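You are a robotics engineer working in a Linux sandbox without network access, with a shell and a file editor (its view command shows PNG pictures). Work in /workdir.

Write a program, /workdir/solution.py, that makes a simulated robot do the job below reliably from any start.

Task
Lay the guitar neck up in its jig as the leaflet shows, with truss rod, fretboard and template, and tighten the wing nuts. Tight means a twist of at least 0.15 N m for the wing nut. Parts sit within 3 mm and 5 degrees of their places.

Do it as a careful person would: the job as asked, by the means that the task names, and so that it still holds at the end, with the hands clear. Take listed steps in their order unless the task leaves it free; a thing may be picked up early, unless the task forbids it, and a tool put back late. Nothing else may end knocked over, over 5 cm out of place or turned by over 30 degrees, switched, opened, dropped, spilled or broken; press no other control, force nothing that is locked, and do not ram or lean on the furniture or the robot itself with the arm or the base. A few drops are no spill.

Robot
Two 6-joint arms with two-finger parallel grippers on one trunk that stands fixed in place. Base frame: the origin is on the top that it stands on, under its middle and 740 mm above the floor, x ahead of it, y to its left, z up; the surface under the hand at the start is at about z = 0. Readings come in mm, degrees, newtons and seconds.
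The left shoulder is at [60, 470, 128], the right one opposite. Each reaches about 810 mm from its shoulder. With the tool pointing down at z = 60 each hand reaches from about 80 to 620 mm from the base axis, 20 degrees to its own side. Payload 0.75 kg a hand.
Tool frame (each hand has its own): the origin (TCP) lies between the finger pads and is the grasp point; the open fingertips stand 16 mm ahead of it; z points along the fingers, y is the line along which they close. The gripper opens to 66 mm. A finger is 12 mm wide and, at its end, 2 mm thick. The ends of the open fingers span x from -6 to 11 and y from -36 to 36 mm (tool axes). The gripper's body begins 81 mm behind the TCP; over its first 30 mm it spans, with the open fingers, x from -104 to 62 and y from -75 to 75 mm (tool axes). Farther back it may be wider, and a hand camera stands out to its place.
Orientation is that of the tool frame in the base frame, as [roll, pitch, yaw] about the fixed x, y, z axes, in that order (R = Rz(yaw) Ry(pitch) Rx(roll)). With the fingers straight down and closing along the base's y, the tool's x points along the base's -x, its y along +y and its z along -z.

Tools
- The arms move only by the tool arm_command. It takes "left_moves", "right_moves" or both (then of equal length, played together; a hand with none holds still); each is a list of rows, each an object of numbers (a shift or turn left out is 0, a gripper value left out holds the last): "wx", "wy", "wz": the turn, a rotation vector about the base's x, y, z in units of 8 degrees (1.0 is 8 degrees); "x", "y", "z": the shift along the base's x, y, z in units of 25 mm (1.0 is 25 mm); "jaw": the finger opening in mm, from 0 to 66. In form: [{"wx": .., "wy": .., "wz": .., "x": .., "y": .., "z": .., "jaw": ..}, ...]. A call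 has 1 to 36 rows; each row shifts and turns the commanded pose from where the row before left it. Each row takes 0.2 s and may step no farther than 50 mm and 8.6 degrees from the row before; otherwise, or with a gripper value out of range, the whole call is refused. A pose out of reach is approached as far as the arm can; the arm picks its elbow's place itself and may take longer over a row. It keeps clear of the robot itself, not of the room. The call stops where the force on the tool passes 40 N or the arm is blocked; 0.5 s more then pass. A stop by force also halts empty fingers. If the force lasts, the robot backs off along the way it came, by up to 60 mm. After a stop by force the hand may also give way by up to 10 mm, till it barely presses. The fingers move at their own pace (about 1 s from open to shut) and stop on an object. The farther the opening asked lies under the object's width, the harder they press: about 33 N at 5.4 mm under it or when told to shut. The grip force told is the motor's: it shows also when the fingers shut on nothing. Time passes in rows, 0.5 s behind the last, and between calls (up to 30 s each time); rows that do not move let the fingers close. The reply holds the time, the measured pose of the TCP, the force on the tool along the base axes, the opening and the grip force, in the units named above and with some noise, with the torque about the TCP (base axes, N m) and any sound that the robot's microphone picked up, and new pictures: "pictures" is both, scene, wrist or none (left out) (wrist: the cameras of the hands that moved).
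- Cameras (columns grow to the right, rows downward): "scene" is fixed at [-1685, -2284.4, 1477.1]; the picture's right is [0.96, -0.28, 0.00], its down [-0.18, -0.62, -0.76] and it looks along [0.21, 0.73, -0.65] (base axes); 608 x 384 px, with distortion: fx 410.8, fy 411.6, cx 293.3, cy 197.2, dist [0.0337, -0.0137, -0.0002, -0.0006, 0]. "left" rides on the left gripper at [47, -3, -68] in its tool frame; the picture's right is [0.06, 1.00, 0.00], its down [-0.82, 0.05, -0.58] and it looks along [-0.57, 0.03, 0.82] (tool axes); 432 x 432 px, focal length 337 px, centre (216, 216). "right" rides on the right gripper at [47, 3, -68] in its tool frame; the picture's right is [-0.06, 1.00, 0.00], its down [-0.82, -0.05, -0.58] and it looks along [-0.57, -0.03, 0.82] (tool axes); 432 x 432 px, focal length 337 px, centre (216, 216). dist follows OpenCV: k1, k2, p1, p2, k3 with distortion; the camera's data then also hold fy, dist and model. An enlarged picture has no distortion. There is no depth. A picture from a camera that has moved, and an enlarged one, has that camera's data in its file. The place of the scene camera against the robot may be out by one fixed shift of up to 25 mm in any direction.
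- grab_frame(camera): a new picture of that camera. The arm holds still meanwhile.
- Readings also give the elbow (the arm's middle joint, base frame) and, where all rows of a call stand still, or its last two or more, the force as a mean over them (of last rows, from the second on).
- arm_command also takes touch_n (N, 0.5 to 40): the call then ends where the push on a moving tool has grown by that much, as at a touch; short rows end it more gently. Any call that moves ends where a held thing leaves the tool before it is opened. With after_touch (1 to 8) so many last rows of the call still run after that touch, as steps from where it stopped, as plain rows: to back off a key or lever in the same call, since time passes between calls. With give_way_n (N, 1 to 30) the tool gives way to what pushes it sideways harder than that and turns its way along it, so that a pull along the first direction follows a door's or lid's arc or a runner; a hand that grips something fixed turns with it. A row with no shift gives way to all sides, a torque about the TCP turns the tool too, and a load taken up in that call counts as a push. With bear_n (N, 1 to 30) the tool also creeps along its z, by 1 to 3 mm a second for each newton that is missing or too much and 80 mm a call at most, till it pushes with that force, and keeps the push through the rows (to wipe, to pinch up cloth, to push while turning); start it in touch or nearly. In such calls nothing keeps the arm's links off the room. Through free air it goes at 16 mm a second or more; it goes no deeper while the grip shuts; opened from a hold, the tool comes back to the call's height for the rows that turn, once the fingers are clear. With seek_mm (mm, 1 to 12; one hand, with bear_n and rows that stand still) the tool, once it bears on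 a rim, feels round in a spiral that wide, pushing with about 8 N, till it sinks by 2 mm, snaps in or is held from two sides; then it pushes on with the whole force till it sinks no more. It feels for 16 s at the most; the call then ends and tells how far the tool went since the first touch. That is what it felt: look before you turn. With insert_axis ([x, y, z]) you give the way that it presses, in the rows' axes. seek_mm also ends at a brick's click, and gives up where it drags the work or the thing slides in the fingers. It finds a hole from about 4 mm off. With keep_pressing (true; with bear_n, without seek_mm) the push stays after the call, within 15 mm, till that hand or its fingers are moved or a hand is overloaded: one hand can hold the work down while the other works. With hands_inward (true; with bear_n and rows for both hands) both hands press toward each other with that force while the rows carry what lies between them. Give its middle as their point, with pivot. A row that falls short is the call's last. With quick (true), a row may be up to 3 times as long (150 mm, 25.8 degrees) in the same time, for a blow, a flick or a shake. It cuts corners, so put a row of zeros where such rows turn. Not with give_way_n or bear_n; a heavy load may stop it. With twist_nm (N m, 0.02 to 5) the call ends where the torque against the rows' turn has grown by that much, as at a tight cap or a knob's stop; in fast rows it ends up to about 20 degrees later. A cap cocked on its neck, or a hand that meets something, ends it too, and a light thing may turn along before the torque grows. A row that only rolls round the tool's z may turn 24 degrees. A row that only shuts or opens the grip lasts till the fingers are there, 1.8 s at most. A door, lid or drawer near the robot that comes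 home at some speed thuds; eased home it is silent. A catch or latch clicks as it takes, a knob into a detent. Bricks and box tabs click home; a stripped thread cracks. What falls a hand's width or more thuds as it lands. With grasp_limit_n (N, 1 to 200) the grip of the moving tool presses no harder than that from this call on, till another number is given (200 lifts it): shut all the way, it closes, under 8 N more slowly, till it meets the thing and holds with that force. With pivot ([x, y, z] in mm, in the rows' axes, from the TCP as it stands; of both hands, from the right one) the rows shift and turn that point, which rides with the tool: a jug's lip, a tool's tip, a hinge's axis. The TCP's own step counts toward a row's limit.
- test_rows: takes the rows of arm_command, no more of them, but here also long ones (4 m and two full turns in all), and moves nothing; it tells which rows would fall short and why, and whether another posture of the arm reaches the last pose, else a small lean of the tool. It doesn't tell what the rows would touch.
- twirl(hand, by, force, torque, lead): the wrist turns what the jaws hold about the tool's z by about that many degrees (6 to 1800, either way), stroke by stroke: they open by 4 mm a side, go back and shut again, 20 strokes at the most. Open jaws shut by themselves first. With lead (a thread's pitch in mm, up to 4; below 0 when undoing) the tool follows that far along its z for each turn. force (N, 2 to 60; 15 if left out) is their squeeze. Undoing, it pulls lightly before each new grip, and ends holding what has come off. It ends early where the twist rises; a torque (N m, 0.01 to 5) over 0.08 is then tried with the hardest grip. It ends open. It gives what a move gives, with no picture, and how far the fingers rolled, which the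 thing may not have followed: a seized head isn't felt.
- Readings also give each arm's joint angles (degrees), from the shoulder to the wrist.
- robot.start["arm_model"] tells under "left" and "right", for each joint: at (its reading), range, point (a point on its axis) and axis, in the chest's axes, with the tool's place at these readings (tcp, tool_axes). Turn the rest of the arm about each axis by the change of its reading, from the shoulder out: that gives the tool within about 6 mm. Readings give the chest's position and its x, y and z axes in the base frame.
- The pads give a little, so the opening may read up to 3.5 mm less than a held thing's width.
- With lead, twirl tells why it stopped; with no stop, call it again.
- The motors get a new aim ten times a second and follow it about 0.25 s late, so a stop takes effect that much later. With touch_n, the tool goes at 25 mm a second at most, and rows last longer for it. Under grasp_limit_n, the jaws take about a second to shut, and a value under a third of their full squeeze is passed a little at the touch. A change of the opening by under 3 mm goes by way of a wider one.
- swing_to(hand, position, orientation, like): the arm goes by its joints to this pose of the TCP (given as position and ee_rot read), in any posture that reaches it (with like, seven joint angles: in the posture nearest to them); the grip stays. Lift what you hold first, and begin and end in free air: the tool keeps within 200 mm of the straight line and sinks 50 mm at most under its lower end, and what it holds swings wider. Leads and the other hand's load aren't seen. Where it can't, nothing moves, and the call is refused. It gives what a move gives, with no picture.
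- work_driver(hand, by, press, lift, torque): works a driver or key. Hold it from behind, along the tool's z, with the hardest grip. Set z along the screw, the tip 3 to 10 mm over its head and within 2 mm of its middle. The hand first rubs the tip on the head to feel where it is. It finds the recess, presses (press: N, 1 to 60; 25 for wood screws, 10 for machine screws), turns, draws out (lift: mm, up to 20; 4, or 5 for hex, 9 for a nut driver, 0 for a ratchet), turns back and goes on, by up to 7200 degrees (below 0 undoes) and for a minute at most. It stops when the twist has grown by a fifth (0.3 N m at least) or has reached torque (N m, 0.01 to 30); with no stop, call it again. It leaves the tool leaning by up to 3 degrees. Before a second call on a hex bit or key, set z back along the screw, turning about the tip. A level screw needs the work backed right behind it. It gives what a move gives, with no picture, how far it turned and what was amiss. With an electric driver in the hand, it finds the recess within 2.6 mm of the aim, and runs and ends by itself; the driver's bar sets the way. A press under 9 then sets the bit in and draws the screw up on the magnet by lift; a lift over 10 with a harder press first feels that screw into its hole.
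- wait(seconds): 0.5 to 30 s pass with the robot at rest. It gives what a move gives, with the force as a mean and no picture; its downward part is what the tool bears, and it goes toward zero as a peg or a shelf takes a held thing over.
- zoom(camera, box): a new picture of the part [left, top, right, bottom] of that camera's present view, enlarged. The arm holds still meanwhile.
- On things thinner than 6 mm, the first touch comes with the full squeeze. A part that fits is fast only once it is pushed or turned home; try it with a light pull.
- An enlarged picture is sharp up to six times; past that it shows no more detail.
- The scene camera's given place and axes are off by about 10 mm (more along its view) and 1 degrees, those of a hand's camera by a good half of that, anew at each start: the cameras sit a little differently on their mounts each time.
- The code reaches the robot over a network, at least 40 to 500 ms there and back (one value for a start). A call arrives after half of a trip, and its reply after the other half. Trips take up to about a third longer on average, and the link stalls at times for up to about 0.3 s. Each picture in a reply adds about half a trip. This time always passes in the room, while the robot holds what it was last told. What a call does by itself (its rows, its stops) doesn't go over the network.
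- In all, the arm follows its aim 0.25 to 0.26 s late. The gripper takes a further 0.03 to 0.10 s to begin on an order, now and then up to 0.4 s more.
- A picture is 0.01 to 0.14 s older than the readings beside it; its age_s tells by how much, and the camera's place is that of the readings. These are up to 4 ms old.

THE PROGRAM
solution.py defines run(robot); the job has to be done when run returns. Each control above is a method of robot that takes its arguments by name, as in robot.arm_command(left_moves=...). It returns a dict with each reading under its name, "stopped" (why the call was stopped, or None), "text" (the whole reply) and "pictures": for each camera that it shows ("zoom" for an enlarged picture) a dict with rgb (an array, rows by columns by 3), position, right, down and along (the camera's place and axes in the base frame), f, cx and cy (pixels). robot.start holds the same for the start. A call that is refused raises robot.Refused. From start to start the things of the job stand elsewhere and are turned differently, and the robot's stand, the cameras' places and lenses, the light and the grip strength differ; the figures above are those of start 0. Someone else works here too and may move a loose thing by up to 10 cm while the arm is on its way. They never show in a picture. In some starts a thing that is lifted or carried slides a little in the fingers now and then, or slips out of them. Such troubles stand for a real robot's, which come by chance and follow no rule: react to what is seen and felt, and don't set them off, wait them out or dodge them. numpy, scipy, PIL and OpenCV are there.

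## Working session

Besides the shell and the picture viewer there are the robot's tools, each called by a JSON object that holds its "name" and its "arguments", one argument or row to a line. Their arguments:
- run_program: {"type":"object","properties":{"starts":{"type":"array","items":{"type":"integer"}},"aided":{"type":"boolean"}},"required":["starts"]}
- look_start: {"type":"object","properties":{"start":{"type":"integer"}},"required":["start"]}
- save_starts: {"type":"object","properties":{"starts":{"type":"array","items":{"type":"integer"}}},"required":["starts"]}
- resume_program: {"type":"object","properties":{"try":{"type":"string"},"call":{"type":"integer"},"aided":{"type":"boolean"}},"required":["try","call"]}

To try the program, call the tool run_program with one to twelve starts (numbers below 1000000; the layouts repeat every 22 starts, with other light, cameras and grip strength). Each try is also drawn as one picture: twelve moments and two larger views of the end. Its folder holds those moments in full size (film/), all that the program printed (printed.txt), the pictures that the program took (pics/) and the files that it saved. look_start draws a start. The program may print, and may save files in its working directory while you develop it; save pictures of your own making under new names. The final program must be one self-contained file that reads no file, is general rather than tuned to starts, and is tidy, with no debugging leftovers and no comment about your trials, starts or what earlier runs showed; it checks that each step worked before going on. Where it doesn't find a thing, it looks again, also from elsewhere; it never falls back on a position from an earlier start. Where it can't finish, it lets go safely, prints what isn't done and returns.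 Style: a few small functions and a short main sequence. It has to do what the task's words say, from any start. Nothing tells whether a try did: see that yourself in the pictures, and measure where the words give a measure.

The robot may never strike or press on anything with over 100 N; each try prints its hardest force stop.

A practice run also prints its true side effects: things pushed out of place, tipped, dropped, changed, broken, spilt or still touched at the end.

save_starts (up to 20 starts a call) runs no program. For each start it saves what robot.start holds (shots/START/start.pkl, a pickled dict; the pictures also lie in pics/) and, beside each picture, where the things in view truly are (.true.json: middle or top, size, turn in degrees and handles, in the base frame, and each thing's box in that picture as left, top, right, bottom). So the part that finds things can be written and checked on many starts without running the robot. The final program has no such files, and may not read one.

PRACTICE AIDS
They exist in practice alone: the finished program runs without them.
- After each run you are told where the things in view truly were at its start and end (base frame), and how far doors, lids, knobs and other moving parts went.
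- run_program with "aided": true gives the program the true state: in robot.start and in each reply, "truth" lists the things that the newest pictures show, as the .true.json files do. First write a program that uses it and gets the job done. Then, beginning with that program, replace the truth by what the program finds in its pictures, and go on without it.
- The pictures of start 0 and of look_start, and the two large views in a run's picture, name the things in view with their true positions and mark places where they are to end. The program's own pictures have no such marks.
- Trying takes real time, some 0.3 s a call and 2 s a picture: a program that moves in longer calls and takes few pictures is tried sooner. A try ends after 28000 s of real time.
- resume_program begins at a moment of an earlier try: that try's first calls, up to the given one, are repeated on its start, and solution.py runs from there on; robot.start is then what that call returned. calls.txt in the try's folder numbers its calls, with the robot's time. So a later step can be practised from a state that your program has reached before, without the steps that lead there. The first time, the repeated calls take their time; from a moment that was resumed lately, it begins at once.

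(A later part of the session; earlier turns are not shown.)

View /workdir/pics/a.png

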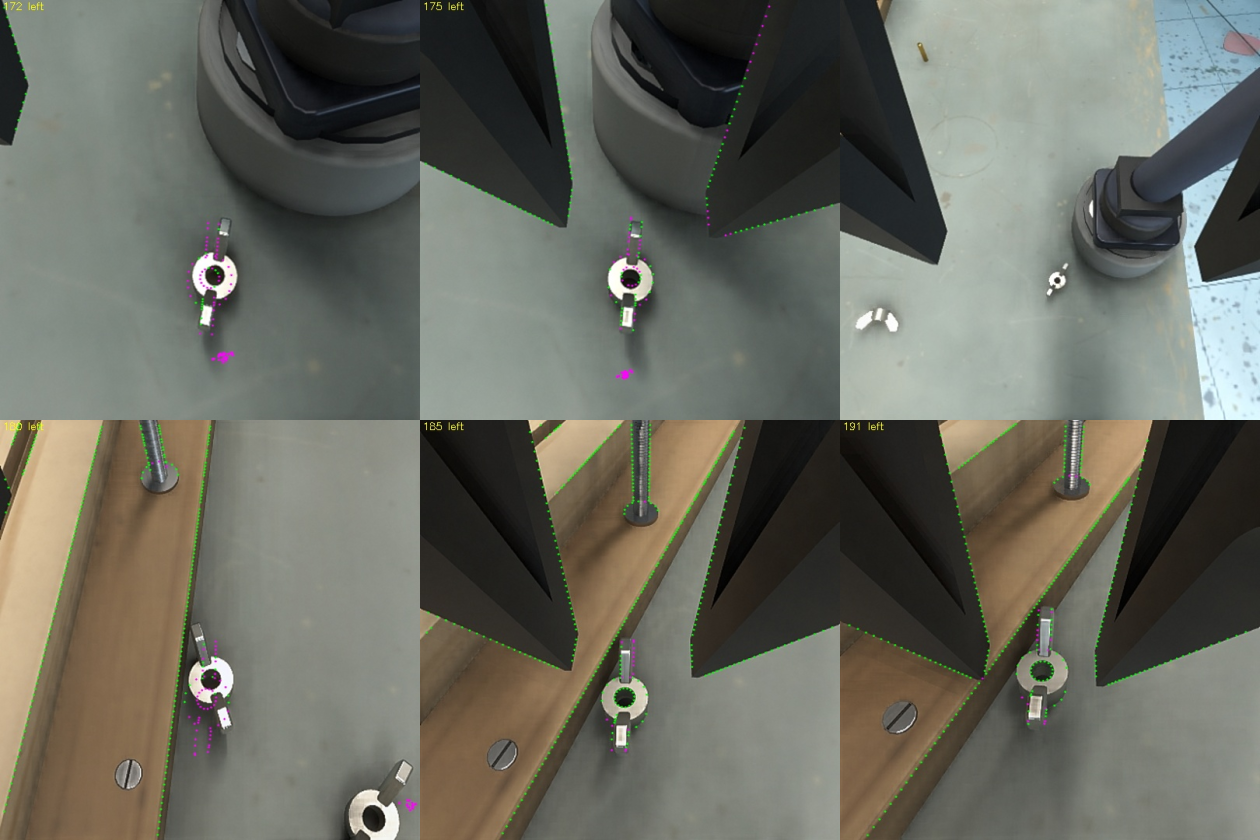

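```bash
cd /workdir; wc -l src/*; cat build.sh; cat src/a_geometry.py src/b_shapes.py
```

```text
  132 src/a_geometry.py
  234 src/b_shapes.py
  250 src/c_vision.py
  145 src/d_world.py
  252 src/e_arm.py
   91 src/f_find.py
  150 src/g_take.py
  201 src/h_place.py
   91 src/i_nuts.py
   77 src/j_main.py
 1623 total
#!/bin/bash
# usage: build.sh [extra dev files]
cd /workdir; python3 - "$@" <<'P'
import glob,sys
parts=[open(f).read().strip('\n') for f in sorted(glob.glob('src/[a-z]_*.py'))+sys.argv[1:]]
open('solution.py','w').write('\n\n\n'.join(parts)+'\n')
P
python3 -m py_compile solution.py && wc -l solution.py
"""Lays a guitar neck up in its jig.

The hand cameras match edge models of the parts. One Kalman filter holds the places of the parts, on the bench
or in a hand, together with the errors of the arms' readings and of the cameras' mounts. Lengths are in mm.
"""
import copy
from collections import namedtuple
from itertools import islice, product

import cv2
import numpy as np
from scipy.linalg import block_diag, eigvalsh
from scipy.spatial import ConvexHull
from scipy.spatial.transform import Rotation

inv, norm = np.linalg.inv, np.linalg.norm
SIDE = {'left': 1, 'right': -1}
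OTHER = {'left': 'right', 'right': 'left'}


class Trouble(Exception):
    """A step cannot be finished."""


class Slipped(Exception):
    """A part is no longer in the fingers as it was taken."""


# ---------------------------------------------------------------- poses and kinematics

def rot(axes, degrees):
    return Rotation.from_euler(axes, degrees, degrees=True).as_matrix()


def pose(position, turn=np.eye(3)):
    T = np.eye(4)
    T[:3, :3], T[:3, 3] = turn, position
    return T


def flat(x, y, z, yaw=0):
    return pose([x, y, z], rot('z', yaw))


def raised(T, height):
    return flat(0, 0, height) @ T


def yaw_of(T):
    return np.degrees(np.arctan2(T[1, 0], T[0, 0]))


def tilt_of(T):
    return np.degrees(np.arccos(np.clip(T[2, 2], -1, 1)))


def apply(T, points):
    return np.asarray(points, float) @ T[:3, :3].T + T[:3, 3]


def moved(T, twist):
    """T shifted by twist[:3] and turned about its own origin by the rotation vector twist[3:]."""
    return pose(T[:3, 3] + twist[:3], cv2.Rodrigues(np.array(twist[3:6], float))[0] @ T[:3, :3])


def twist_to(T, start):
    return np.r_[T[:3, 3] - start[:3, 3], Rotation.from_matrix(T[:3, :3] @ start[:3, :3].T).as_rotvec()]


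def lever(A, B):
    """Turns a twist about the origin of A into the same twist about the origin of B."""
    L = np.eye(6)
    L[:3, 3:] = np.cross(np.eye(3), B[:3, 3] - A[:3, 3]).T
    return L


def spread(shift, turn):
    """Standard deviations of a twist, from mm and degrees."""
    return np.r_[np.broadcast_to(shift, 3), np.radians(np.broadcast_to(turn, 3))]


DOWN = pose([0, 0, 0], np.diag([-1., 1, -1]))
JOINTS = [0, 1, 3, 4, 5, 6]


class Chain:
    """Kinematics of one arm, in degrees."""

    def __init__(self, start, hand):
        model, chest = start['arm_model'][hand], np.array(start['chest position'])
        self.home, self.limits, self.points, axes = (np.array(model[key], float)[JOINTS]
                                                     for key in ('at', 'range', 'point', 'axis'))
        self.points += chest
        self.axes = axes / norm(axes, axis=1, keepdims=True)
        self.tool = pose(model['tcp'] + chest, Rotation.from_matrix(np.transpose(model['tool_axes'])).as_matrix())

    def forward(self, q):
        """The tool's pose and its twist per degree of each joint."""
        T, axes, points = np.eye(4), [], []
        for axis, point, angle in zip(self.axes, self.points, np.radians(q - self.home)):
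            axes.append(T[:3, :3] @ axis)
            points.append(apply(T, point))
            R = cv2.Rodrigues(axis * angle)[0]
            T = T @ pose(point - R @ point, R)
        T = T @ self.tool
        return T, np.radians(np.hstack([np.cross(axes, T[:3, 3] - points), axes]).T)

    def guess(self, T):
        q = np.r_[self.home[0], 15, 90, 0, 75, 0]
        now, then = (X[:3, 3] - 200 * X[:3, 2] - self.points[0] for X in (self.tool, T))
        q[0] += np.degrees(np.arctan2(np.cross(now, then) @ self.axes[0], now[:2] @ then[:2]))
        F, J = self.forward(q)
        q[5] = yaw_of(inv(F) @ T) * np.sign(J[3:, 5] @ F[:3, 2])
        return q

    def inverse(self, T, seed=None):
        """Joint angles for a pose, and by how many mm they miss it."""
        q = self.guess(T) if seed is None else np.array(seed, float)
        weights = np.r_[1, 1, 1, 200, 200, 200]
        for _ in range(30):
            F, J = self.forward(q)
            miss, J = twist_to(T, F) * weights, J * weights[:, None]
            if norm(miss) < .01:
                break
            step = np.linalg.solve(J.T @ J + .01 * np.eye(6), J.T @ miss)
            q += step * min(1, 20 / abs(step).max())
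            q[:5] = np.clip(q[:5], *self.limits[:5].T)
        if seed is None:
            q[5] = (q[5] + 180) % 360 - 180
        return q, norm(miss)


# ---------------------------------------------------------------- what the parts look like

# Mean and spread of log(red / green), log(blue / green) and log brightness, all against the bench.
COLOURS = dict(
    bench=([0, 0, 0], [.04, .04, .25]), wood=([.2, -.2, 0], [.035, .045, .25]),
    pine=([.255, -.31, -.05], [.035, .055, .25]), maple=([.13, -.13, .33], [.04, .05, .17]),
    red=([.62, -.05, -.15], [.17, .08, .3]), teal=([-.2, .06, .08], [.06, .04, .25]),
    blue=([-.2, .5, -.33], [.18, .15, .3]), brown=([.22, -.05, -.45], [.06, .05, .22]),
    white=([.04, .04, .42], [.04, .04, .17]), orange=([.44, -.65, -.1], [.07, .14, .3]),
    brass=([.3, -.95, -.3], [.17, .45, .7]), steel=([0, .03, 0], [.08, .12, .8]),
    black=([.03, .03, -1.5], [.1, .12, .45]))
COLOUR = {name: k for k, name in enumerate(COLOURS)}
COLOUR_MEAN, COLOUR_SPREAD = np.float32(list(COLOURS.values())).transpose(1, 0, 2)
METALS = [COLOUR['steel'], COLOUR['brass']]
RIM, CREASE, HOLE, ROUND = range(4)


def rectangle(x, y, length, width):
    return [(x + i * length / 2, y + j * width / 2) for i, j in ((-1, -1), (1, -1), (1, 1), (-1, 1))]


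def circle(x, y, radius, corners=16):
    return [(x + radius * np.cos(a), y + radius * np.sin(a)) for a in np.arange(corners) * 2 * np.pi / corners]


class Shape:
    """Edge points, coloured spots and convex solids of a part. Its origin lies in its underside."""

    def __init__(self):
        self.edges = np.zeros((0, 14))    # point, outward, tangent, way to the opposite edge, colour, kind
        self.spots = np.zeros((0, 5))     # point, colour, weight (below 0: must not have that colour)
        self.solids = []

    def line(self, a, b, outward, colour, kind=RIM, depth=(0, 0, 0)):
        a, b = np.array(a, float), np.array(b, float)
        count = max(1, int(norm(b - a) / 1.5 - .77))
        rest = np.r_[outward, (b - a) / norm(b - a), depth, COLOUR[colour], kind]
        rows = np.c_[np.linspace(a, b, count + 2)[1:-1], np.tile(rest, (count, 1))]
        self.edges = np.vstack([self.edges, rows])

    def outline(self, corners, z, colour, kind=RIM, depth=0, skip=(), frame=np.eye(3)):
        corners = np.c_[corners, np.full(len(corners), z)] @ frame.T
        for k, (a, b) in enumerate(zip(corners, np.roll(corners, -1, 0))):
            if k not in skip:
                outward = np.cross(b - a, frame[:, 2]) / norm(b - a) * (-1 if kind == HOLE else 1)
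                self.line(a, b, outward, colour, kind, frame[:, 2] * depth)

    def solid(self, corners, low, high, frame=np.eye(3)):
        self.hull(np.array([(*corner, z) for corner in corners for z in (low, high)]) @ frame.T)

    def hull(self, points):
        self.solids.append(np.unique(ConvexHull(points).equations.round(5), axis=0))

    def slab(self, corners, low, high, colour, skip=()):
        """A flat piece that is told by its upper edges."""
        self.outline(corners, high, colour, CREASE, low - high, skip)

    def lump(self, corners, low, high, colour, skip=(), frame=np.eye(3)):
        """A piece that is told by its silhouette."""
        self.outline(corners, high, colour, RIM, low - high, skip, frame)
        self.outline(corners, low, colour, RIM, high - low, skip, frame)
        self.solid(corners, low, high, frame)

    def cylinder(self, a, b, radius, colour):
        for side in (radius, -radius):
            self.line(a, b, (0, 0, 0), colour, ROUND, (side, 0, 0))

    def paint(self, points, colour, weight=1):
        self.spots = np.vstack([self.spots, [(*point, COLOUR[colour], weight) for point in points]])

    def paint_rims(self, colour, count, inside=3, outside=6, weight=1):
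        """Spots just inside and outside the upper edges of that colour."""
        rows = self.edges[(self.edges[:, 12] == COLOUR[colour]) & (self.edges[:, 13] < HOLE) & (self.edges[:, 11] <= 0)]
        rows = rows[np.linspace(0, len(rows) - 1, count).astype(int)]
        self.paint(rows[:, :3] - inside * rows[:, 3:6], colour, weight)
        self.paint(rows[:, :3] + outside * rows[:, 3:6], colour, -.7 * weight)


JIG_TOP, NECK_THICK, HEAD_THICK, BOARD_THICK, BAR_THICK, BLOCK_THICK, REST_TOP = 17.8, 21.8, 15.8, 6, 16, 18, 12
STUD_TOP, PIN_LENGTH = 74.5, 26
STUDS = [(-205, 46), (-205, -46), (-5, 46), (-5, -46)]
PIN_HOLES = [(-302.5, 16), (82.5, -14)]
PEGS = [(165.5, 0), (243.5, 10)]
NECK_X, BOARD_X, TEMPLATE_X = 2.4, -93, 229.5
INLAYS = [(199, 222, 19, -14.9), (131.35, 151.7, 19.6, -15.6), (71.1, 89.6, 20.4, -17.2), (17.6, 34, 20.9, -17.7),
          (-30.2, -15.5, 21.4, -18.2), (-92.2, -79.9, 21.9, -18.6), (-144.4, -134, 22.4, -19.5),
          (-174.3, -165.25, 22.6, -19), (-201.1, -193, 22.9, -19.4)]
TEMPLATE = [(-86, -23), (-74, -23.7), (-40, -35.8), (24, -18.6), (78.5, -1.2), (86.2, 10.6), (72, 23), (22, 24.8),
            (-28, 30.7), (-46, 34.2), (-64, 26.2), (-86, 23.2)]
WING = [(7, 2), (12, 5), (17, 13.5), (16.5, 18), (11.5, 18), (5, 10)]
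HUB = (7.1, 9.9, 3.1)


def jig_shape():
    s = Shape()
    s.slab(rectangle(0, 0, 699.8, 124.4), 0, JIG_TOP - .8, 'wood')
    s.solid(rectangle(0, 0, 699.8, 124.4), 0, JIG_TOP)
    stops = [(338.5, 0, 15.6, 40), (-335.9, 0, 19.8, 40)]
    stops += [(x, y * side, 30, width) for x, y, width in ((-290.1, 37.3, 15.5), (100, 35.4, 18.8)) for side in (1, -1)]
    for stop in stops:
        s.lump(rectangle(*stop), JIG_TOP, JIG_TOP + 8.3, 'red')
    for x, y in STUDS:
        s.cylinder((x, y, JIG_TOP + 6), (x, y, STUD_TOP - 2), 3, 'steel')
        s.outline(circle(x, y, 2.8, 10), STUD_TOP - .6, 'steel', depth=-9)
        s.outline(circle(x, y, 7), JIG_TOP + 2, 'steel', depth=-2)
    s.paint_rims('wood', 70)
    s.paint_rims('red', 30, 5, 7, 2)
    return s


def neck_shape():
    s = Shape()
    shaft = [(-327.5, -28.9), (142.5, -24.45), (142.5, 24.45), (-327.5, 28.9)]
    head = [(142.5, -24.45), (167.4, -42), (327.5, -42), (327.5, 42), (167.4, 42), (142.5, 24.45)]
    s.slab(shaft, 0, NECK_THICK, 'maple')
    s.slab(head, 0, HEAD_THICK, 'teal', skip=[5])
    s.solid(shaft, 0, NECK_THICK)
    s.solid(head, 0, HEAD_THICK)
    slot = [(-309.2, 5.3), (-282.1, 5.3), (-282.1, 3.65), (123.5, 3.65)]
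    s.outline([(x, -y) for x, y in slot] + slot[::-1], NECK_THICK, 'maple', HOLE)
    for x, y in PIN_HOLES:
        s.outline(circle(x, y, 3.33), NECK_THICK, 'maple', HOLE)
    for x, y in PEGS:
        s.cylinder((x, y, HEAD_THICK + 1), (x, y, 25), 3, 'steel')
        s.outline(circle(x, y, 3, 10), 25, 'steel', depth=-9)
    s.paint_rims('maple', 50, 5)
    s.paint_rims('teal', 30, 5)
    return s


def rod_shape():
    s = Shape()
    s.lump(rectangle(12, 0, 404, 5.6), 0, 8.6, 'blue', skip=[3])
    s.outline(rectangle(0, 4.3, 5.6, 8.6), 214, 'blue', depth=-24, skip=[0, 2], frame=rot('xz', [90, 90]))
    s.cylinder((-213, 0, 4.5), (-191, 0, 4.5), 4.4, 'brass')
    s.outline(circle(0, 4.5, 4.4), -214, 'brass', depth=24, frame=rot('xz', [90, 90]))
    s.paint_rims('blue', 60, 2.8, 9)
    s.paint([(x, 0, 8.6) for x in (-209, -202, -195)], 'bench', -5)
    s.paint([(x, 0, 8.6) for x in (-209, -202, -195, 220, 226)], 'blue', -3)
    s.paint([(x, 0, 8.6) for x in (-220, -226, 220, 226)], 'bench', 2)
    return s


def board_shape():
    s = Shape()
    corners = [(-232.5, -27), (232.5, -22.5), (232.5, 22.5), (-232.5, 27)]
    s.slab(corners, 0, BOARD_THICK, 'brown')
    s.solid(corners, 0, BOARD_THICK)
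    for x, y in PIN_HOLES:
        s.outline(circle(x - BOARD_X, y, 3.32), BOARD_THICK, 'brown', HOLE)
    for start, end, base, tip in INLAYS:
        s.outline([(start, tip), (end, base), (start, base)], BOARD_THICK, 'white')
        s.paint([(start + (end - start) / 3, y, BOARD_THICK) for y in (7, 14)], 'white', 2)
    s.paint_rims('brown', 60)
    return s


def template_shape():
    s = Shape()
    s.slab(TEMPLATE, 0, BOARD_THICK, 'white')
    s.solid(TEMPLATE, 0, BOARD_THICK)
    for x, y in ((-64, 0), (14, 10)):
        s.outline(circle(x, y, 6.4), BOARD_THICK, 'red')
        s.paint([(*p, BOARD_THICK) for p in circle(x, y, 4.7, 4)], 'red', 2)
    s.paint_rims('white', 50)
    return s


def bar_shape():
    s = Shape()
    s.slab(rectangle(0, 0, 24, 116), 0, BAR_THICK, 'orange')
    s.solid(rectangle(0, 0, 24, 116), 0, BAR_THICK)
    for y in (46, -46):
        s.outline(circle(0, y, 3.83), BAR_THICK, 'orange', HOLE)
    s.paint_rims('orange', 40, 4, 12)
    return s


def block_shape():
    s = Shape()
    s.slab(rectangle(0, 0, 32, 90), 0, BLOCK_THICK, 'pine')
    s.solid(rectangle(0, 0, 32, 90), 0, BLOCK_THICK)
    s.paint_rims('pine', 40, 4, 12)
    return s


def pin_shape():
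    s = Shape()
    s.cylinder((0, 0, 1.5), (0, 0, PIN_LENGTH - 1.5), 3, 'brass')
    for z, depth in ((PIN_LENGTH - .9, -20), (.9, 20)):
        s.outline(circle(0, 0, 2.8, 24), z, 'brass', depth=depth)
    s.solid(circle(0, 0, 2.8, 8), .5, PIN_LENGTH - .5)
    s.paint([(0, 0, z) for z in range(12, 26, 2)], 'brass')
    s.paint([(*p, z) for p in circle(0, 0, 8, 6) for z in (14, 24)], 'brass', -.4)
    return s


def nut_shape():
    s = Shape()
    radius, height, bore = HUB
    s.lump(circle(0, 0, radius), 0, height, 'steel')
    s.outline(circle(0, 0, bore), height, 'steel', HOLE)
    for yaw in (0, 180):
        s.lump(WING, -1.75, 1.75, 'steel', skip=[len(WING) - 1], frame=rot('xz', [90, yaw]))
    s.paint([(0, 0, height - 1)], 'black', 5)
    s.paint([(*p, height) for p in circle(0, 0, 5.5, 6)], 'steel', .5)
    s.paint([(x * side, 0, z) for x, z in ((10, 10), (13, 13), (14.5, 17)) for side in (1, -1)], 'steel')
    s.paint([(x, y * side, 8) for x, y in ((-14, 13), (0, 17), (14, 13)) for side in (1, -1)], 'steel', -1)
    s.paint([(26 * side, 0, 14) for side in (1, -1)], 'steel', -1)
    s.paint([(*p, 0) for p in circle(0, 0, 28, 8)], 'bench', .4)
    return s


def finger_shape(opening):
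    """Both fingers in the tool's frame, with the edges that the hand's camera sees."""
    s = Shape()
    for side in (1, -1):
        ridge_tip, ridge, tip_near, tip_far, far, root = (np.array([x, (y + opening / 2) * side, z]) for x, y, z in (
            (7.4, 2.2, 17), (14.75, 17.5, -19), (6.45, 0, 17), (-2.35, 0, 17), (-19, 4.6, -29), (20, 6, -45)))
        s.line(ridge_tip, ridge, (0, 0, 1), 'black')
        s.line(tip_far, tip_near, (0, -side, 0), 'black')
        s.line(far, tip_far, (0, -side, 0), 'black')
        s.hull([ridge_tip, 2 * ridge - ridge_tip, tip_near, tip_far, 1.4 * far - .4 * tip_far, root])
    return s


SHAPES = dict(jig=jig_shape(), neck=neck_shape(), rod=rod_shape(), board=board_shape(), template=template_shape(),
              bar=bar_shape(), block=block_shape(), pin=pin_shape(), nut=nut_shape())


def kind_of(part):
    return part.split()[0]
```

```bash
cd /workdir; cat src/c_vision.py src/d_world.py
```

```text
# ---------------------------------------------------------------- matching shapes to pictures

def log_colours(rgb):
    logs = np.log(np.float32(rgb) + 4)
    return np.dstack([logs[..., 0] - logs[..., 1], logs[..., 2] - logs[..., 1], logs.mean(-1)])


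def bench_colour(images):
    """The commonest near-grey colour."""
    pixels = np.vstack([log_colours(cv2.blur(rgb, (3, 3))).reshape(-1, 3) for rgb in images])
    pixels = pixels[(pixels[:, 2] > 4.3) & (pixels[:, 2] < 5.45)]
    counts = cv2.GaussianBlur(np.histogram2d(*pixels[:, :2].T, bins=60, range=[[-.3, .3]] * 2)[0], (0, 0), 2)[:38]
    peak = np.array(np.unravel_index(counts.argmax(), counts.shape)) / 100 - .295
    return np.float32(np.median(pixels[abs(pixels[:, :2] - peak).max(1) < .05], 0))


def misfit(seen, colours, shadow=0):
    """Squared distance of pixels from these colours; where the picture is burnt out the hue counts less."""
    off = seen[..., :3] - COLOUR_MEAN[colours]
    slack = COLOUR_SPREAD[colours] + seen[..., 3:] * np.float32([.1, .03, .05])
    if shadow:
        slack[..., 2] += shadow * (off[..., 2] < 0)
    return ((off / slack) ** 2).sum(-1)


class Picture:
    """A hand camera's picture, with the state of the arm that took it."""

    def __init__(self, data, hand, joints, opening, bench):
        self.hand, self.joints, self.fingers = hand, joints, finger_shape(opening)
        self.f, self.centre, self.size = data['f'], np.array([data['cx'], data['cy']]), len(data['rgb'])
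        rgb = cv2.GaussianBlur(np.float32(data['rgb']), (0, 0), .6)
        self.colours = np.dstack([log_colours(rgb) - bench, np.clip(rgb.max(-1) / 10 - 24.2, 0, 1)])
        grey = (abs(self.colours[..., :2]).max(-1) < .04) & (abs(self.colours[..., 2]) < .5)
        if grey.mean() > .05:
            self.colours[..., 2] -= .7 * np.median(self.colours[grey, 2])
        self.maps = {}

    def project(self, points):
        return points[..., :2] / np.maximum(points[..., 2:], 1) * self.f + self.centre

    def slopes(self, points, origin):
        """Pixels by which points move, per twist about origin."""
        shift = np.dstack([np.tile(np.eye(2), (len(points), 1, 1)), -points[:, :2] / points[:, 2:]])
        shift *= self.f / points[:, 2:, None]
        return np.dstack([shift, np.cross((points - origin)[:, None], shift)])

    def classes(self):
        """Per pixel, how much it looks like each material. Steel is told by grey detail, black by a dark dot."""
        likely = np.exp(-misfit(self.colours[..., None, :], slice(None)) / 2) / COLOUR_SPREAD.prod(1)
        likely[..., COLOUR['steel']] /= 10
        shares = likely / (likely.sum(-1, keepdims=True) + .05)
        for alike in ([COLOUR['wood'], COLOUR['pine']], [COLOUR['white'], COLOUR['maple']]):
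            shares[..., alike] = shares[..., alike].sum(-1, keepdims=True)
        light = np.ascontiguousarray(self.colours[..., 2])
        detail = light - (cv2.medianBlur(np.uint8(np.clip(light * 50 + 150, 0, 255)), 41) / 50 - 3)
        grey = np.exp(-(norm(cv2.blur(self.colours[..., :2], (5, 5)), axis=-1) / .14) ** 4)
        shares[..., COLOUR['steel']] = grey * np.clip(cv2.blur(abs(detail), (3, 3)) / .15 - .3, 0, 1)
        filled = cv2.morphologyEx(light, cv2.MORPH_CLOSE, cv2.getStructuringElement(cv2.MORPH_ELLIPSE, (17, 17)))
        shares[..., COLOUR['black']] = np.clip((filled - light) / .5 - .4, 0, 1)
        robot = cv2.morphologyEx(np.uint8(light < -.8), cv2.MORPH_OPEN, np.ones((19, 19), np.uint8))
        return np.float32((shares - .3) * (cv2.dilate(robot, np.ones((9, 9), np.uint8)) == 0)[..., None])

    def likeness(self, pixels, colours, blur=0):
        """How much the pixels look like these colours: from -0.3 to 0.7, and 0 where they cannot be seen."""
        if not self.maps:
            self.maps[0] = np.pad(self.classes(), ((1, 1), (1, 1), (0, 0)))
        if blur not in self.maps:
            self.maps = {0: self.maps[0], blur: cv2.blur(self.maps[0], (blur, blur), borderType=cv2.BORDER_REPLICATE)}
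        cells = np.clip(pixels + 1, 0, self.size + 1).astype(int)
        return self.maps[blur][cells[..., 1], cells[..., 0], colours]


def solids_at(shape, T, growth=-.3):
    """A shape's solids, grown by that much, as planes in the frame in which it lies at T."""
    return [planes @ inv(T) - [0, 0, 0, growth] for planes in shape.solids]


def hidden(points, solids):
    """Which points, in the camera's frame, lie behind a solid."""
    ends = points * (1 - 4 / norm(points, axis=1, keepdims=True))
    behind = np.zeros(len(points), bool)
    for planes in solids:
        rate = ends @ planes[:, :3].T + 1e-9
        cut = -planes[:, 3] / rate
        behind |= np.where(rate < 0, cut, 0).max(1) < np.where(rate > 0, cut, 1).min(1).clip(None, 1)
    return behind


def visible_edges(picture, shape, T, solids):
    """The shape's edge points that show when it lies at T in the camera's frame, some 4 px apart."""
    rows = shape.edges
    point, (outward, tangent, depth) = apply(T, rows[:, :3]), (rows[:, k:k + 3] @ T[:3, :3].T for k in (3, 6, 9))
    kind, colour = rows[:, 13], rows[:, 12].astype(int)
    curved = kind == ROUND
    across = np.cross(tangent[curved], point[curved])
    outward[curved] = across / norm(across, axis=1, keepdims=True) * rows[curved, 9:10]
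    point[curved] += outward[curved]
    pixel = picture.project(point)
    normal = (picture.project(point + tangent / 10) - pixel)[:, ::-1] * [1, -1]
    normal *= np.sign(((picture.project(point + outward / 10) - pixel) * normal).sum(1))[:, None]
    normal /= norm(normal, axis=1, keepdims=True) + 1e-9
    flank = ((picture.project(point + depth) - pixel) * normal).sum(1)
    shows = (flank < .7) | curved | (kind == CREASE) & (flank > 3.5)
    k = np.flatnonzero(shows & (point[:, 2] > 20) & (abs(pixel - picture.size / 2) < picture.size / 2 - 4).all(1))
    cell = np.c_[pixel[k] // 4, (np.arctan2(*normal[k].T) * 2 / np.pi + .3) % 4 // 1] @ [1, 500, 250000]
    k = k[np.unique(cell, return_index=True)[1]]
    k = k[~hidden(point[k], solids + solids_at(shape, T))]
    darker = (kind == CREASE) & (flank > 1) | (kind == HOLE)
    return pixel[k], normal[k], picture.slopes(point[k], T[:3, 3]), colour[k], darker[k]


def find_edges(picture, pixel, normal, colour, darker, reach):
    """Along each normal: how well each step of colour suits the edge, and how far out it lies."""
    steps = np.arange(-reach - 3, reach + 3.01, .5)
    grid = pixel[:, None] + normal[:, None] * steps[:, None] - .5
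    along = (normal[:, ::-1] * [1, -1])[:, None]
    seen = sum(cv2.remap(picture.colours, *np.float32(grid + along * k).transpose(2, 0, 1), cv2.INTER_LINEAR,
                         borderMode=cv2.BORDER_REPLICATE) for k in (-1, 0, 1)) / 3

    def at(values, shift):
        return values[:, 6 + shift:len(steps) - 6 + shift]

    strange, seen = misfit(seen, colour[:, None], shadow=.2), seen[..., :3]
    rgb = np.exp(seen @ np.float32([[2, -1, -1], [-1, -1, 2], [3, 3, 3]]) / 3)
    slope = norm(at(rgb, 1) - at(rgb, -1), axis=-1)
    before, after = np.roll(slope, 1, 1), np.roll(slope, -1, 1)
    contrast = norm((at(seen, 3) - at(seen, -3)) * [2, 2, 1], axis=-1)
    leaves = np.where(darker[:, None], at(seen, 4)[..., 2] < at(seen, -4)[..., 2] - .08,
                      np.clip((at(strange, 4) - at(strange, -4) - 1) / 3, np.isin(colour, METALS)[:, None], 1))
    merit = ((slope >= before) & (slope > after)) * leaves * np.clip(contrast / .3 - .3, 0, 1)
    merit /= 1 + (np.minimum(at(strange, -4), at(strange, -6)) / 12) ** 3
    merit[:, [0, -1]] = 0
    fraction = (before - after) / 4 / np.minimum(before - 2 * slope + after, -1e-6)
    return merit, steps[6:-6] + np.clip(fraction, -.3, .3), at(seen, 0)[..., 2].max(1) < -.95


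def rough_fit(picture, shape, T, prior, solids, blur):
    """The twist, drawn from the prior, that best puts the shape's spots on their colours."""
    points = apply(T, shape.spots[:, :3])
    shows = (points[:, 2] > 30) & ~hidden(points, solids + solids_at(shape, T))
    shows &= (abs(picture.project(points) - picture.size / 2) < .6 * picture.size).all(1)
    points, colours, weights = points[shows], shape.spots[shows, 3].astype(int), shape.spots[shows, 4]
    pixel, slopes = picture.project(points), picture.slopes(points, T[:3, 3])
    mean, cov, random = np.zeros(6), prior, np.random.default_rng(0)
    for blur in [b for b in (25, 17, 11, 7) if b <= blur] + [5, 5, 5]:
        tries = random.multivariate_normal(mean, cov, 1500, check_valid='ignore')
        score = picture.likeness(pixel + np.tensordot(tries, slopes, (1, 2)), colours, blur) @ weights
        best = tries[np.argsort((tries @ inv(prior) * tries).sum(1) / 4 - score)[:50]]
        mean, cov = best.mean(0), np.cov(best.T) * 1.5
    return mean


def fit(picture, shape, T, prior, solids):
    """Fits a shape expected at T. Gives the information on its twist (matrix and vector) and the share of the edges
    that agree, taken in the direction where it is least; None if too little of the shape should show."""
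    slopes = visible_edges(picture, shape, T, solids)[2]
    if len(slopes) < 12:
        return None
    doubt = np.sqrt(np.percentile((slopes @ prior * slopes).sum(2).max(1), 80))
    twist, reach = np.zeros(7), np.clip(2.5 * doubt + 2, 4, 44)
    if doubt > 6 and len(shape.spots):
        twist[:6], reach = rough_fit(picture, shape, T, prior, solids, doubt * 1.5), 12
    stiffness = block_diag(inv(prior), 6)       # the seventh unknown is by how many px all edges seem to swell
    for reach in np.geomspace(reach, 3, 2 + int(np.log2(reach / 3))).round():
        pixel, normal, both_ways, colour, darker = visible_edges(picture, shape, moved(T, twist), solids)
        if len(pixel) < 12:
            return None
        merit, offset, covered = find_edges(picture, pixel, normal, colour, darker, reach)
        slopes, rows = np.c_[np.einsum('ni,nij->nj', normal, both_ways), ~darker], np.arange(len(pixel))
        offset += (slopes[:, :6] @ twist[:6])[:, None]
        for width in np.geomspace(reach / 1.5, reach / 4, 4):
            weight = merit / (1 + ((offset - (slopes @ twist)[:, None]) / width) ** 2) ** 2
            pick = weight.argmax(1)
            matrix, vector = (slopes.T * weight[rows, pick]) @ slopes, slopes.T @ (weight * offset)[rows, pick]
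            twist = np.linalg.solve(matrix + stiffness, vector)
    agree = (merit[rows, pick] > .15) & (abs(offset[rows, pick] - slopes @ twist) < 1.5)
    if (agree | ~covered).sum() < 12:
        return None
    floor = 2 * np.einsum('nij,nik->jk', both_ways, both_ways) / len(pixel) + 1e-3 * np.eye(6)
    share = eigvalsh(*(slopes[k, :6].T @ slopes[k, :6] + floor for k in (agree, agree | ~covered)))[0]
    share = min(share, agree.mean() * 2)
    swell = matrix[:6, 6] / (matrix[6, 6] + stiffness[6, 6])
    return matrix[:6, :6] - np.outer(swell, matrix[6, :6]), vector[:6] - swell * vector[6], share


def sweep(picture, shape, T, prior, yaws, solids):
    """Tries a small shape at each of these turns about its z and at every likely shift across the view. Gives the best
    share of its edges that lie on steps of brightness, with that shift in pixels and that turn."""
    slopes = picture.slopes(T[None, :3, 3], T[:3, 3])[0]
    doubt = slopes @ prior @ slopes.T + np.eye(2)
    span = int(min(3.5 * np.sqrt(doubt.diagonal().max()), 14 * picture.f / T[2, 3]))
    shifts = np.dstack(np.meshgrid(*[np.arange(-span, span + 1)] * 2))
    light = np.ascontiguousarray(picture.colours[..., 2])
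    steps = abs(np.dstack([cv2.Sobel(light, -1, 1, 0), cv2.Sobel(light, -1, 0, 1)]) @ np.float32(circle(0, 0, 1)[:8]).T)
    steps = cv2.blur(np.clip((steps - 2 * np.roll(steps, 4, -1)) / .3 - .3, 0, 1), (3, 3))
    steps, best = np.pad(steps.transpose(2, 0, 1), ((0, 0), (span, span), (span, span))), (0, None, None)
    for yaw in yaws:
        pixel, normal = visible_edges(picture, shape, T @ flat(0, 0, 0, yaw), solids)[:2]
        directions = np.int32(np.round(np.arctan2(normal[:, 1], normal[:, 0]) * 8 / np.pi)) % 8
        score = -(shifts @ inv(doubt) * shifts).sum(2) / 250
        for (u, v), direction in zip(np.int32(pixel), directions):
            score += steps[direction, v:v + len(score), u:u + len(score)] / max(len(pixel), 30)
        if score.max() > best[0]:
            best = score.max(), shifts.reshape(-1, 2)[score.argmax()], yaw
    return best


def mosaic(views, grid, layers, blur):
    """For each (height, colour), a map over the grid of x and y of how well it suits the sharpest picture."""
    maps, best = {layer: np.zeros(grid.shape[:2], np.float32) for layer in layers}, np.zeros(grid.shape[:2])
    for picture, camera in views:
        for k, (z, colour) in enumerate(layers):
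            points = apply(inv(camera), np.dstack([grid, np.full(best.shape, z)]))
            pixels = picture.project(points)
            if k == 0:
                sharpness = picture.f * (camera[2, 3] - z) / norm(points, axis=-1) ** 3
                better = (sharpness > best) & (points[..., 2] > 30) & (picture.likeness(pixels, 0) != 0)
                best[better] = sharpness[better]
            maps[z, colour][better] = picture.likeness(pixels[better], int(colour), blur)
    return maps


def search(views, shape, height, area):
    """Where in the area (low x, low y, high x, high y) a shape may lie level at that height: a list of (score, pose),
    best first. A full match scores about 1."""
    spots, weights = shape.spots, shape.spots[:, 4] / (np.where(shape.spots[:, 4] > 0, .7, -.3) @ shape.spots[:, 4])
    radius = norm(spots[:, :2], axis=1).max()
    cell = np.clip(radius / 30, 1.5, 3.5)
    margin = int(radius / cell) + 2
    xs, ys = (np.arange(area[k] - margin * cell, area[k + 2] + margin * cell, cell) for k in (0, 1))
    layers = [(round(height + z), colour) for z, colour in spots[:, 2:4]]
    maps = mosaic(views, np.dstack(np.meshgrid(xs, ys, indexing='ij')), sorted(set(layers)), 3)
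    rows, columns = len(xs) - 2 * margin, len(ys) - 2 * margin
    best, best_yaw = np.full((rows, columns), -1.), np.zeros((rows, columns))
    for yaw in np.arange(0, 360, min(12, 130 * cell / radius)):
        score = np.zeros((rows, columns), np.float32)
        cells = np.int32(np.round(spots[:, :2] @ rot('z', yaw)[:2, :2].T / cell)) + margin
        for (i, j), layer, weight in zip(cells, layers, weights):
            cv2.scaleAdd(maps[layer][i:i + rows, j:j + columns], weight, score, score)
        best_yaw[score > best] = yaw
        best = np.maximum(best, score)
    found, apart = [], int(22 / cell)
    while len(found) < 10 and best.max() > 0:
        i, j = np.unravel_index(best.argmax(), best.shape)
        found.append((best[i, j], flat(xs[i + margin], ys[j + margin], height, best_yaw[i, j])))
        best[max(i - apart, 0):i + apart, max(j - apart, 0):j + apart] = 0
    return found


# ---------------------------------------------------------------- where things are

OFFSET_SPREAD = np.array([.6, 1.5, 2.5, 1.5, 2, 3])      # degrees between the joints and their readings
PLAY_SPREAD = np.array([.06, .1, .15, .15, .2, .15])     # the part of that which changes with posture and load
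GOOD, FAIR = .35, .28                                    # shares of edges that make a match: of a part, of a nut


def given_mount(hand):
    return pose([47, -2.8 * SIDE[hand], -68], rot('xyz', [-35.07, 0, 90 - 3.41 * SIDE[hand]]))


class World:
    """A tree of frames (bench, hands, cameras, parts) with one covariance over all their errors."""

    def __init__(self, chains, joints):
        self.chains, self.joints = chains, joints
        self.value, self.parent, self.slot, self.cov = {}, {}, {}, np.zeros((0, 0))
        self.empty_spots, self.homes = [], {}       # where a search went wrong; the places each part was taken from
        for hand in SIDE:
            self.put((hand, 'offset'), np.zeros(6), OFFSET_SPREAD)
            self.put((hand, 'play'), np.zeros(6), PLAY_SPREAD)
            self.put((hand, 'camera'), given_mount(hand), spread(5, .6), hand)

    def put(self, name, value, deviations, parent=None):
        """Enters a thing, or forgets what was known of it."""
        if name not in self.slot:
            self.slot[name] = slice(len(self.cov), len(self.cov) + 6)
            self.cov = np.pad(self.cov, (0, 6))
        self.value[name], self.parent[name] = value, parent
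        self.cov[self.slot[name]] = self.cov[:, self.slot[name]] = 0
        self.loosen(name, deviations)

    def loosen(self, name, deviations, axes=np.eye(3)):
        axes = block_diag(axes, axes)
        self.cov[self.slot[name], self.slot[name]] += axes * np.square(deviations) @ axes.T

    def snapshot(self):
        return copy.deepcopy((self.value, self.parent, self.slot, self.cov, self.joints))

    def restore(self, snapshot):
        self.value, self.parent, self.slot, self.cov, self.joints = snapshot

    def parts(self):
        return [name for name in self.value if isinstance(name, str)]

    def offsets(self, hand):
        return self.value[hand, 'offset'] + self.value[hand, 'play']

    def follow(self, hand, joints):
        """Takes new joint readings; the farther the arm went, the less of its play is still known."""
        keep, slot = np.exp(-norm(joints - self.joints[hand]) / 40 - .01), self.slot[hand, 'play']
        self.joints[hand] = joints
        self.value[hand, 'play'] *= keep
        self.cov[slot] *= keep
        self.cov[:, slot] *= keep
        self.loosen((hand, 'play'), PLAY_SPREAD * np.sqrt(1 - keep ** 2))

    def frame(self, name):
        """A thing's pose in the base frame, and its twist per error of the state."""
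        slopes = np.zeros((6, len(self.cov)))
        if name is None:
            return np.eye(4), slopes
        if name in SIDE:
            T, J = self.chains[name].forward(self.joints[name] + self.offsets(name))
            slopes[:, self.slot[name, 'offset']] = slopes[:, self.slot[name, 'play']] = J
            return T, slopes
        base, slopes = self.frame(self.parent[name])
        T = base @ self.value[name]
        slopes = lever(base, T) @ slopes
        slopes[:, self.slot[name]] += block_diag(base[:3, :3], base[:3, :3])
        return T, slopes

    def relative(self, name, to):
        (T, slopes), (base, base_slopes) = self.frame(name), self.frame(to)
        return inv(base) @ T, block_diag(base[:3, :3], base[:3, :3]).T @ (slopes - lever(base, T) @ base_slopes)

    def __getitem__(self, name):
        return self.frame(name)[0]

    def attach(self, name, parent):
        """From now on the thing moves with that parent."""
        self.value[name], slopes = self.relative(name, parent)
        self.parent[name], change = parent, np.eye(len(self.cov))
        change[self.slot[name]] = slopes
        self.cov = change @ self.cov @ change.T

    def learn(self, slopes, matrix, vector):
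        gain = self.cov @ slopes.T @ inv(matrix @ slopes @ self.cov @ slopes.T + np.eye(len(matrix)))
        step = gain @ vector
        self.cov -= gain @ matrix @ slopes @ self.cov
        self.cov = (self.cov + self.cov.T) / 2
        for name, value in self.value.items():
            self.value[name] = moved(value, step[self.slot[name]]) if value.ndim == 2 else value + step[self.slot[name]]

    def assume(self, name, to, T, deviations):
        """Takes it as known that a thing lies at T against another."""
        now, slopes = self.relative(name, to)
        self.learn(slopes, np.diag(deviations ** -2.), twist_to(T, now) / deviations ** 2)

    def solids(self, picture, part):
        """The other things that can hide a part's edges, as planes in the camera's frame."""
        view = inv(self[picture.hand, 'camera'])
        things = {name: SHAPES[kind_of(name)] for name in self.parts() if name != part} | {picture.hand: picture.fingers}
        growth = {name: 2.5 for name in self.parts() if self.parent[name] == part} | {self.parent[part]: -.8}
        return [planes for name, shape in things.items() for planes in solids_at(shape, view @ self[name], growth.get(name, .8))]

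    def match(self, picture, name, shape, solids):
        """Learns from a shape in a picture. Gives the share of its edges found, or None if too few should show."""
        T, slopes = self.relative(name, (picture.hand, 'camera'))
        noise = np.diag(spread(.12, .04) ** 2)
        result = fit(picture, shape, T, slopes @ self.cov @ slopes.T + noise, solids)
        if result is None:
            return None
        matrix, vector, share = result
        if share > GOOD:
            damping = inv(np.eye(6) + matrix @ noise)
            self.learn(slopes, damping @ matrix, damping @ vector)
        return share

    def see(self, picture, parts=None):
        """Learns from the parts in a picture but for the nuts, the large and well-known ones first."""
        self.follow(picture.hand, picture.joints)
        parts = parts or [part for part in self.parts() if kind_of(part) != 'nut']
        parts = sorted(parts, key=lambda part: list(SHAPES).index(kind_of(part)))
        return {part: self.match(picture, part, SHAPES[kind_of(part)], self.solids(picture, part)) for part in parts}

    def see_nut(self, picture, nut, doubt):
        """Learns where a nut is and how it is turned, upright or in the fingers. Tells whether it shows."""
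        self.see(picture)
        before, held = self.snapshot(), self.parent[nut] in SIDE
        self.loosen(nut, doubt)
        T, slopes = self.relative(nut, (picture.hand, 'camera'))
        prior = slopes @ self.cov @ slopes.T + np.diag(spread(0 if held else 3, 0) ** 2)
        yaws = range(-24, 25, 3) if held else range(-88, 90, 4)
        score, shift, yaw = sweep(picture, SHAPES['nut'], T, prior, yaws, self.solids(picture, nut))
        if score > FAIR:
            self.learn(picture.slopes(apply(T, [(0, 0, 10)]), T[:3, 3])[0] @ slopes, np.eye(2), shift)
            self.value[nut] = self.value[nut] @ flat(0, 0, 0, yaw)
        else:
            self.restore(before)
        return score > FAIR

    def camera_of(self, picture):
        tool = self.chains[picture.hand].forward(picture.joints + self.value[picture.hand, 'offset'])[0]
        return tool @ self.value[picture.hand, 'camera']
```

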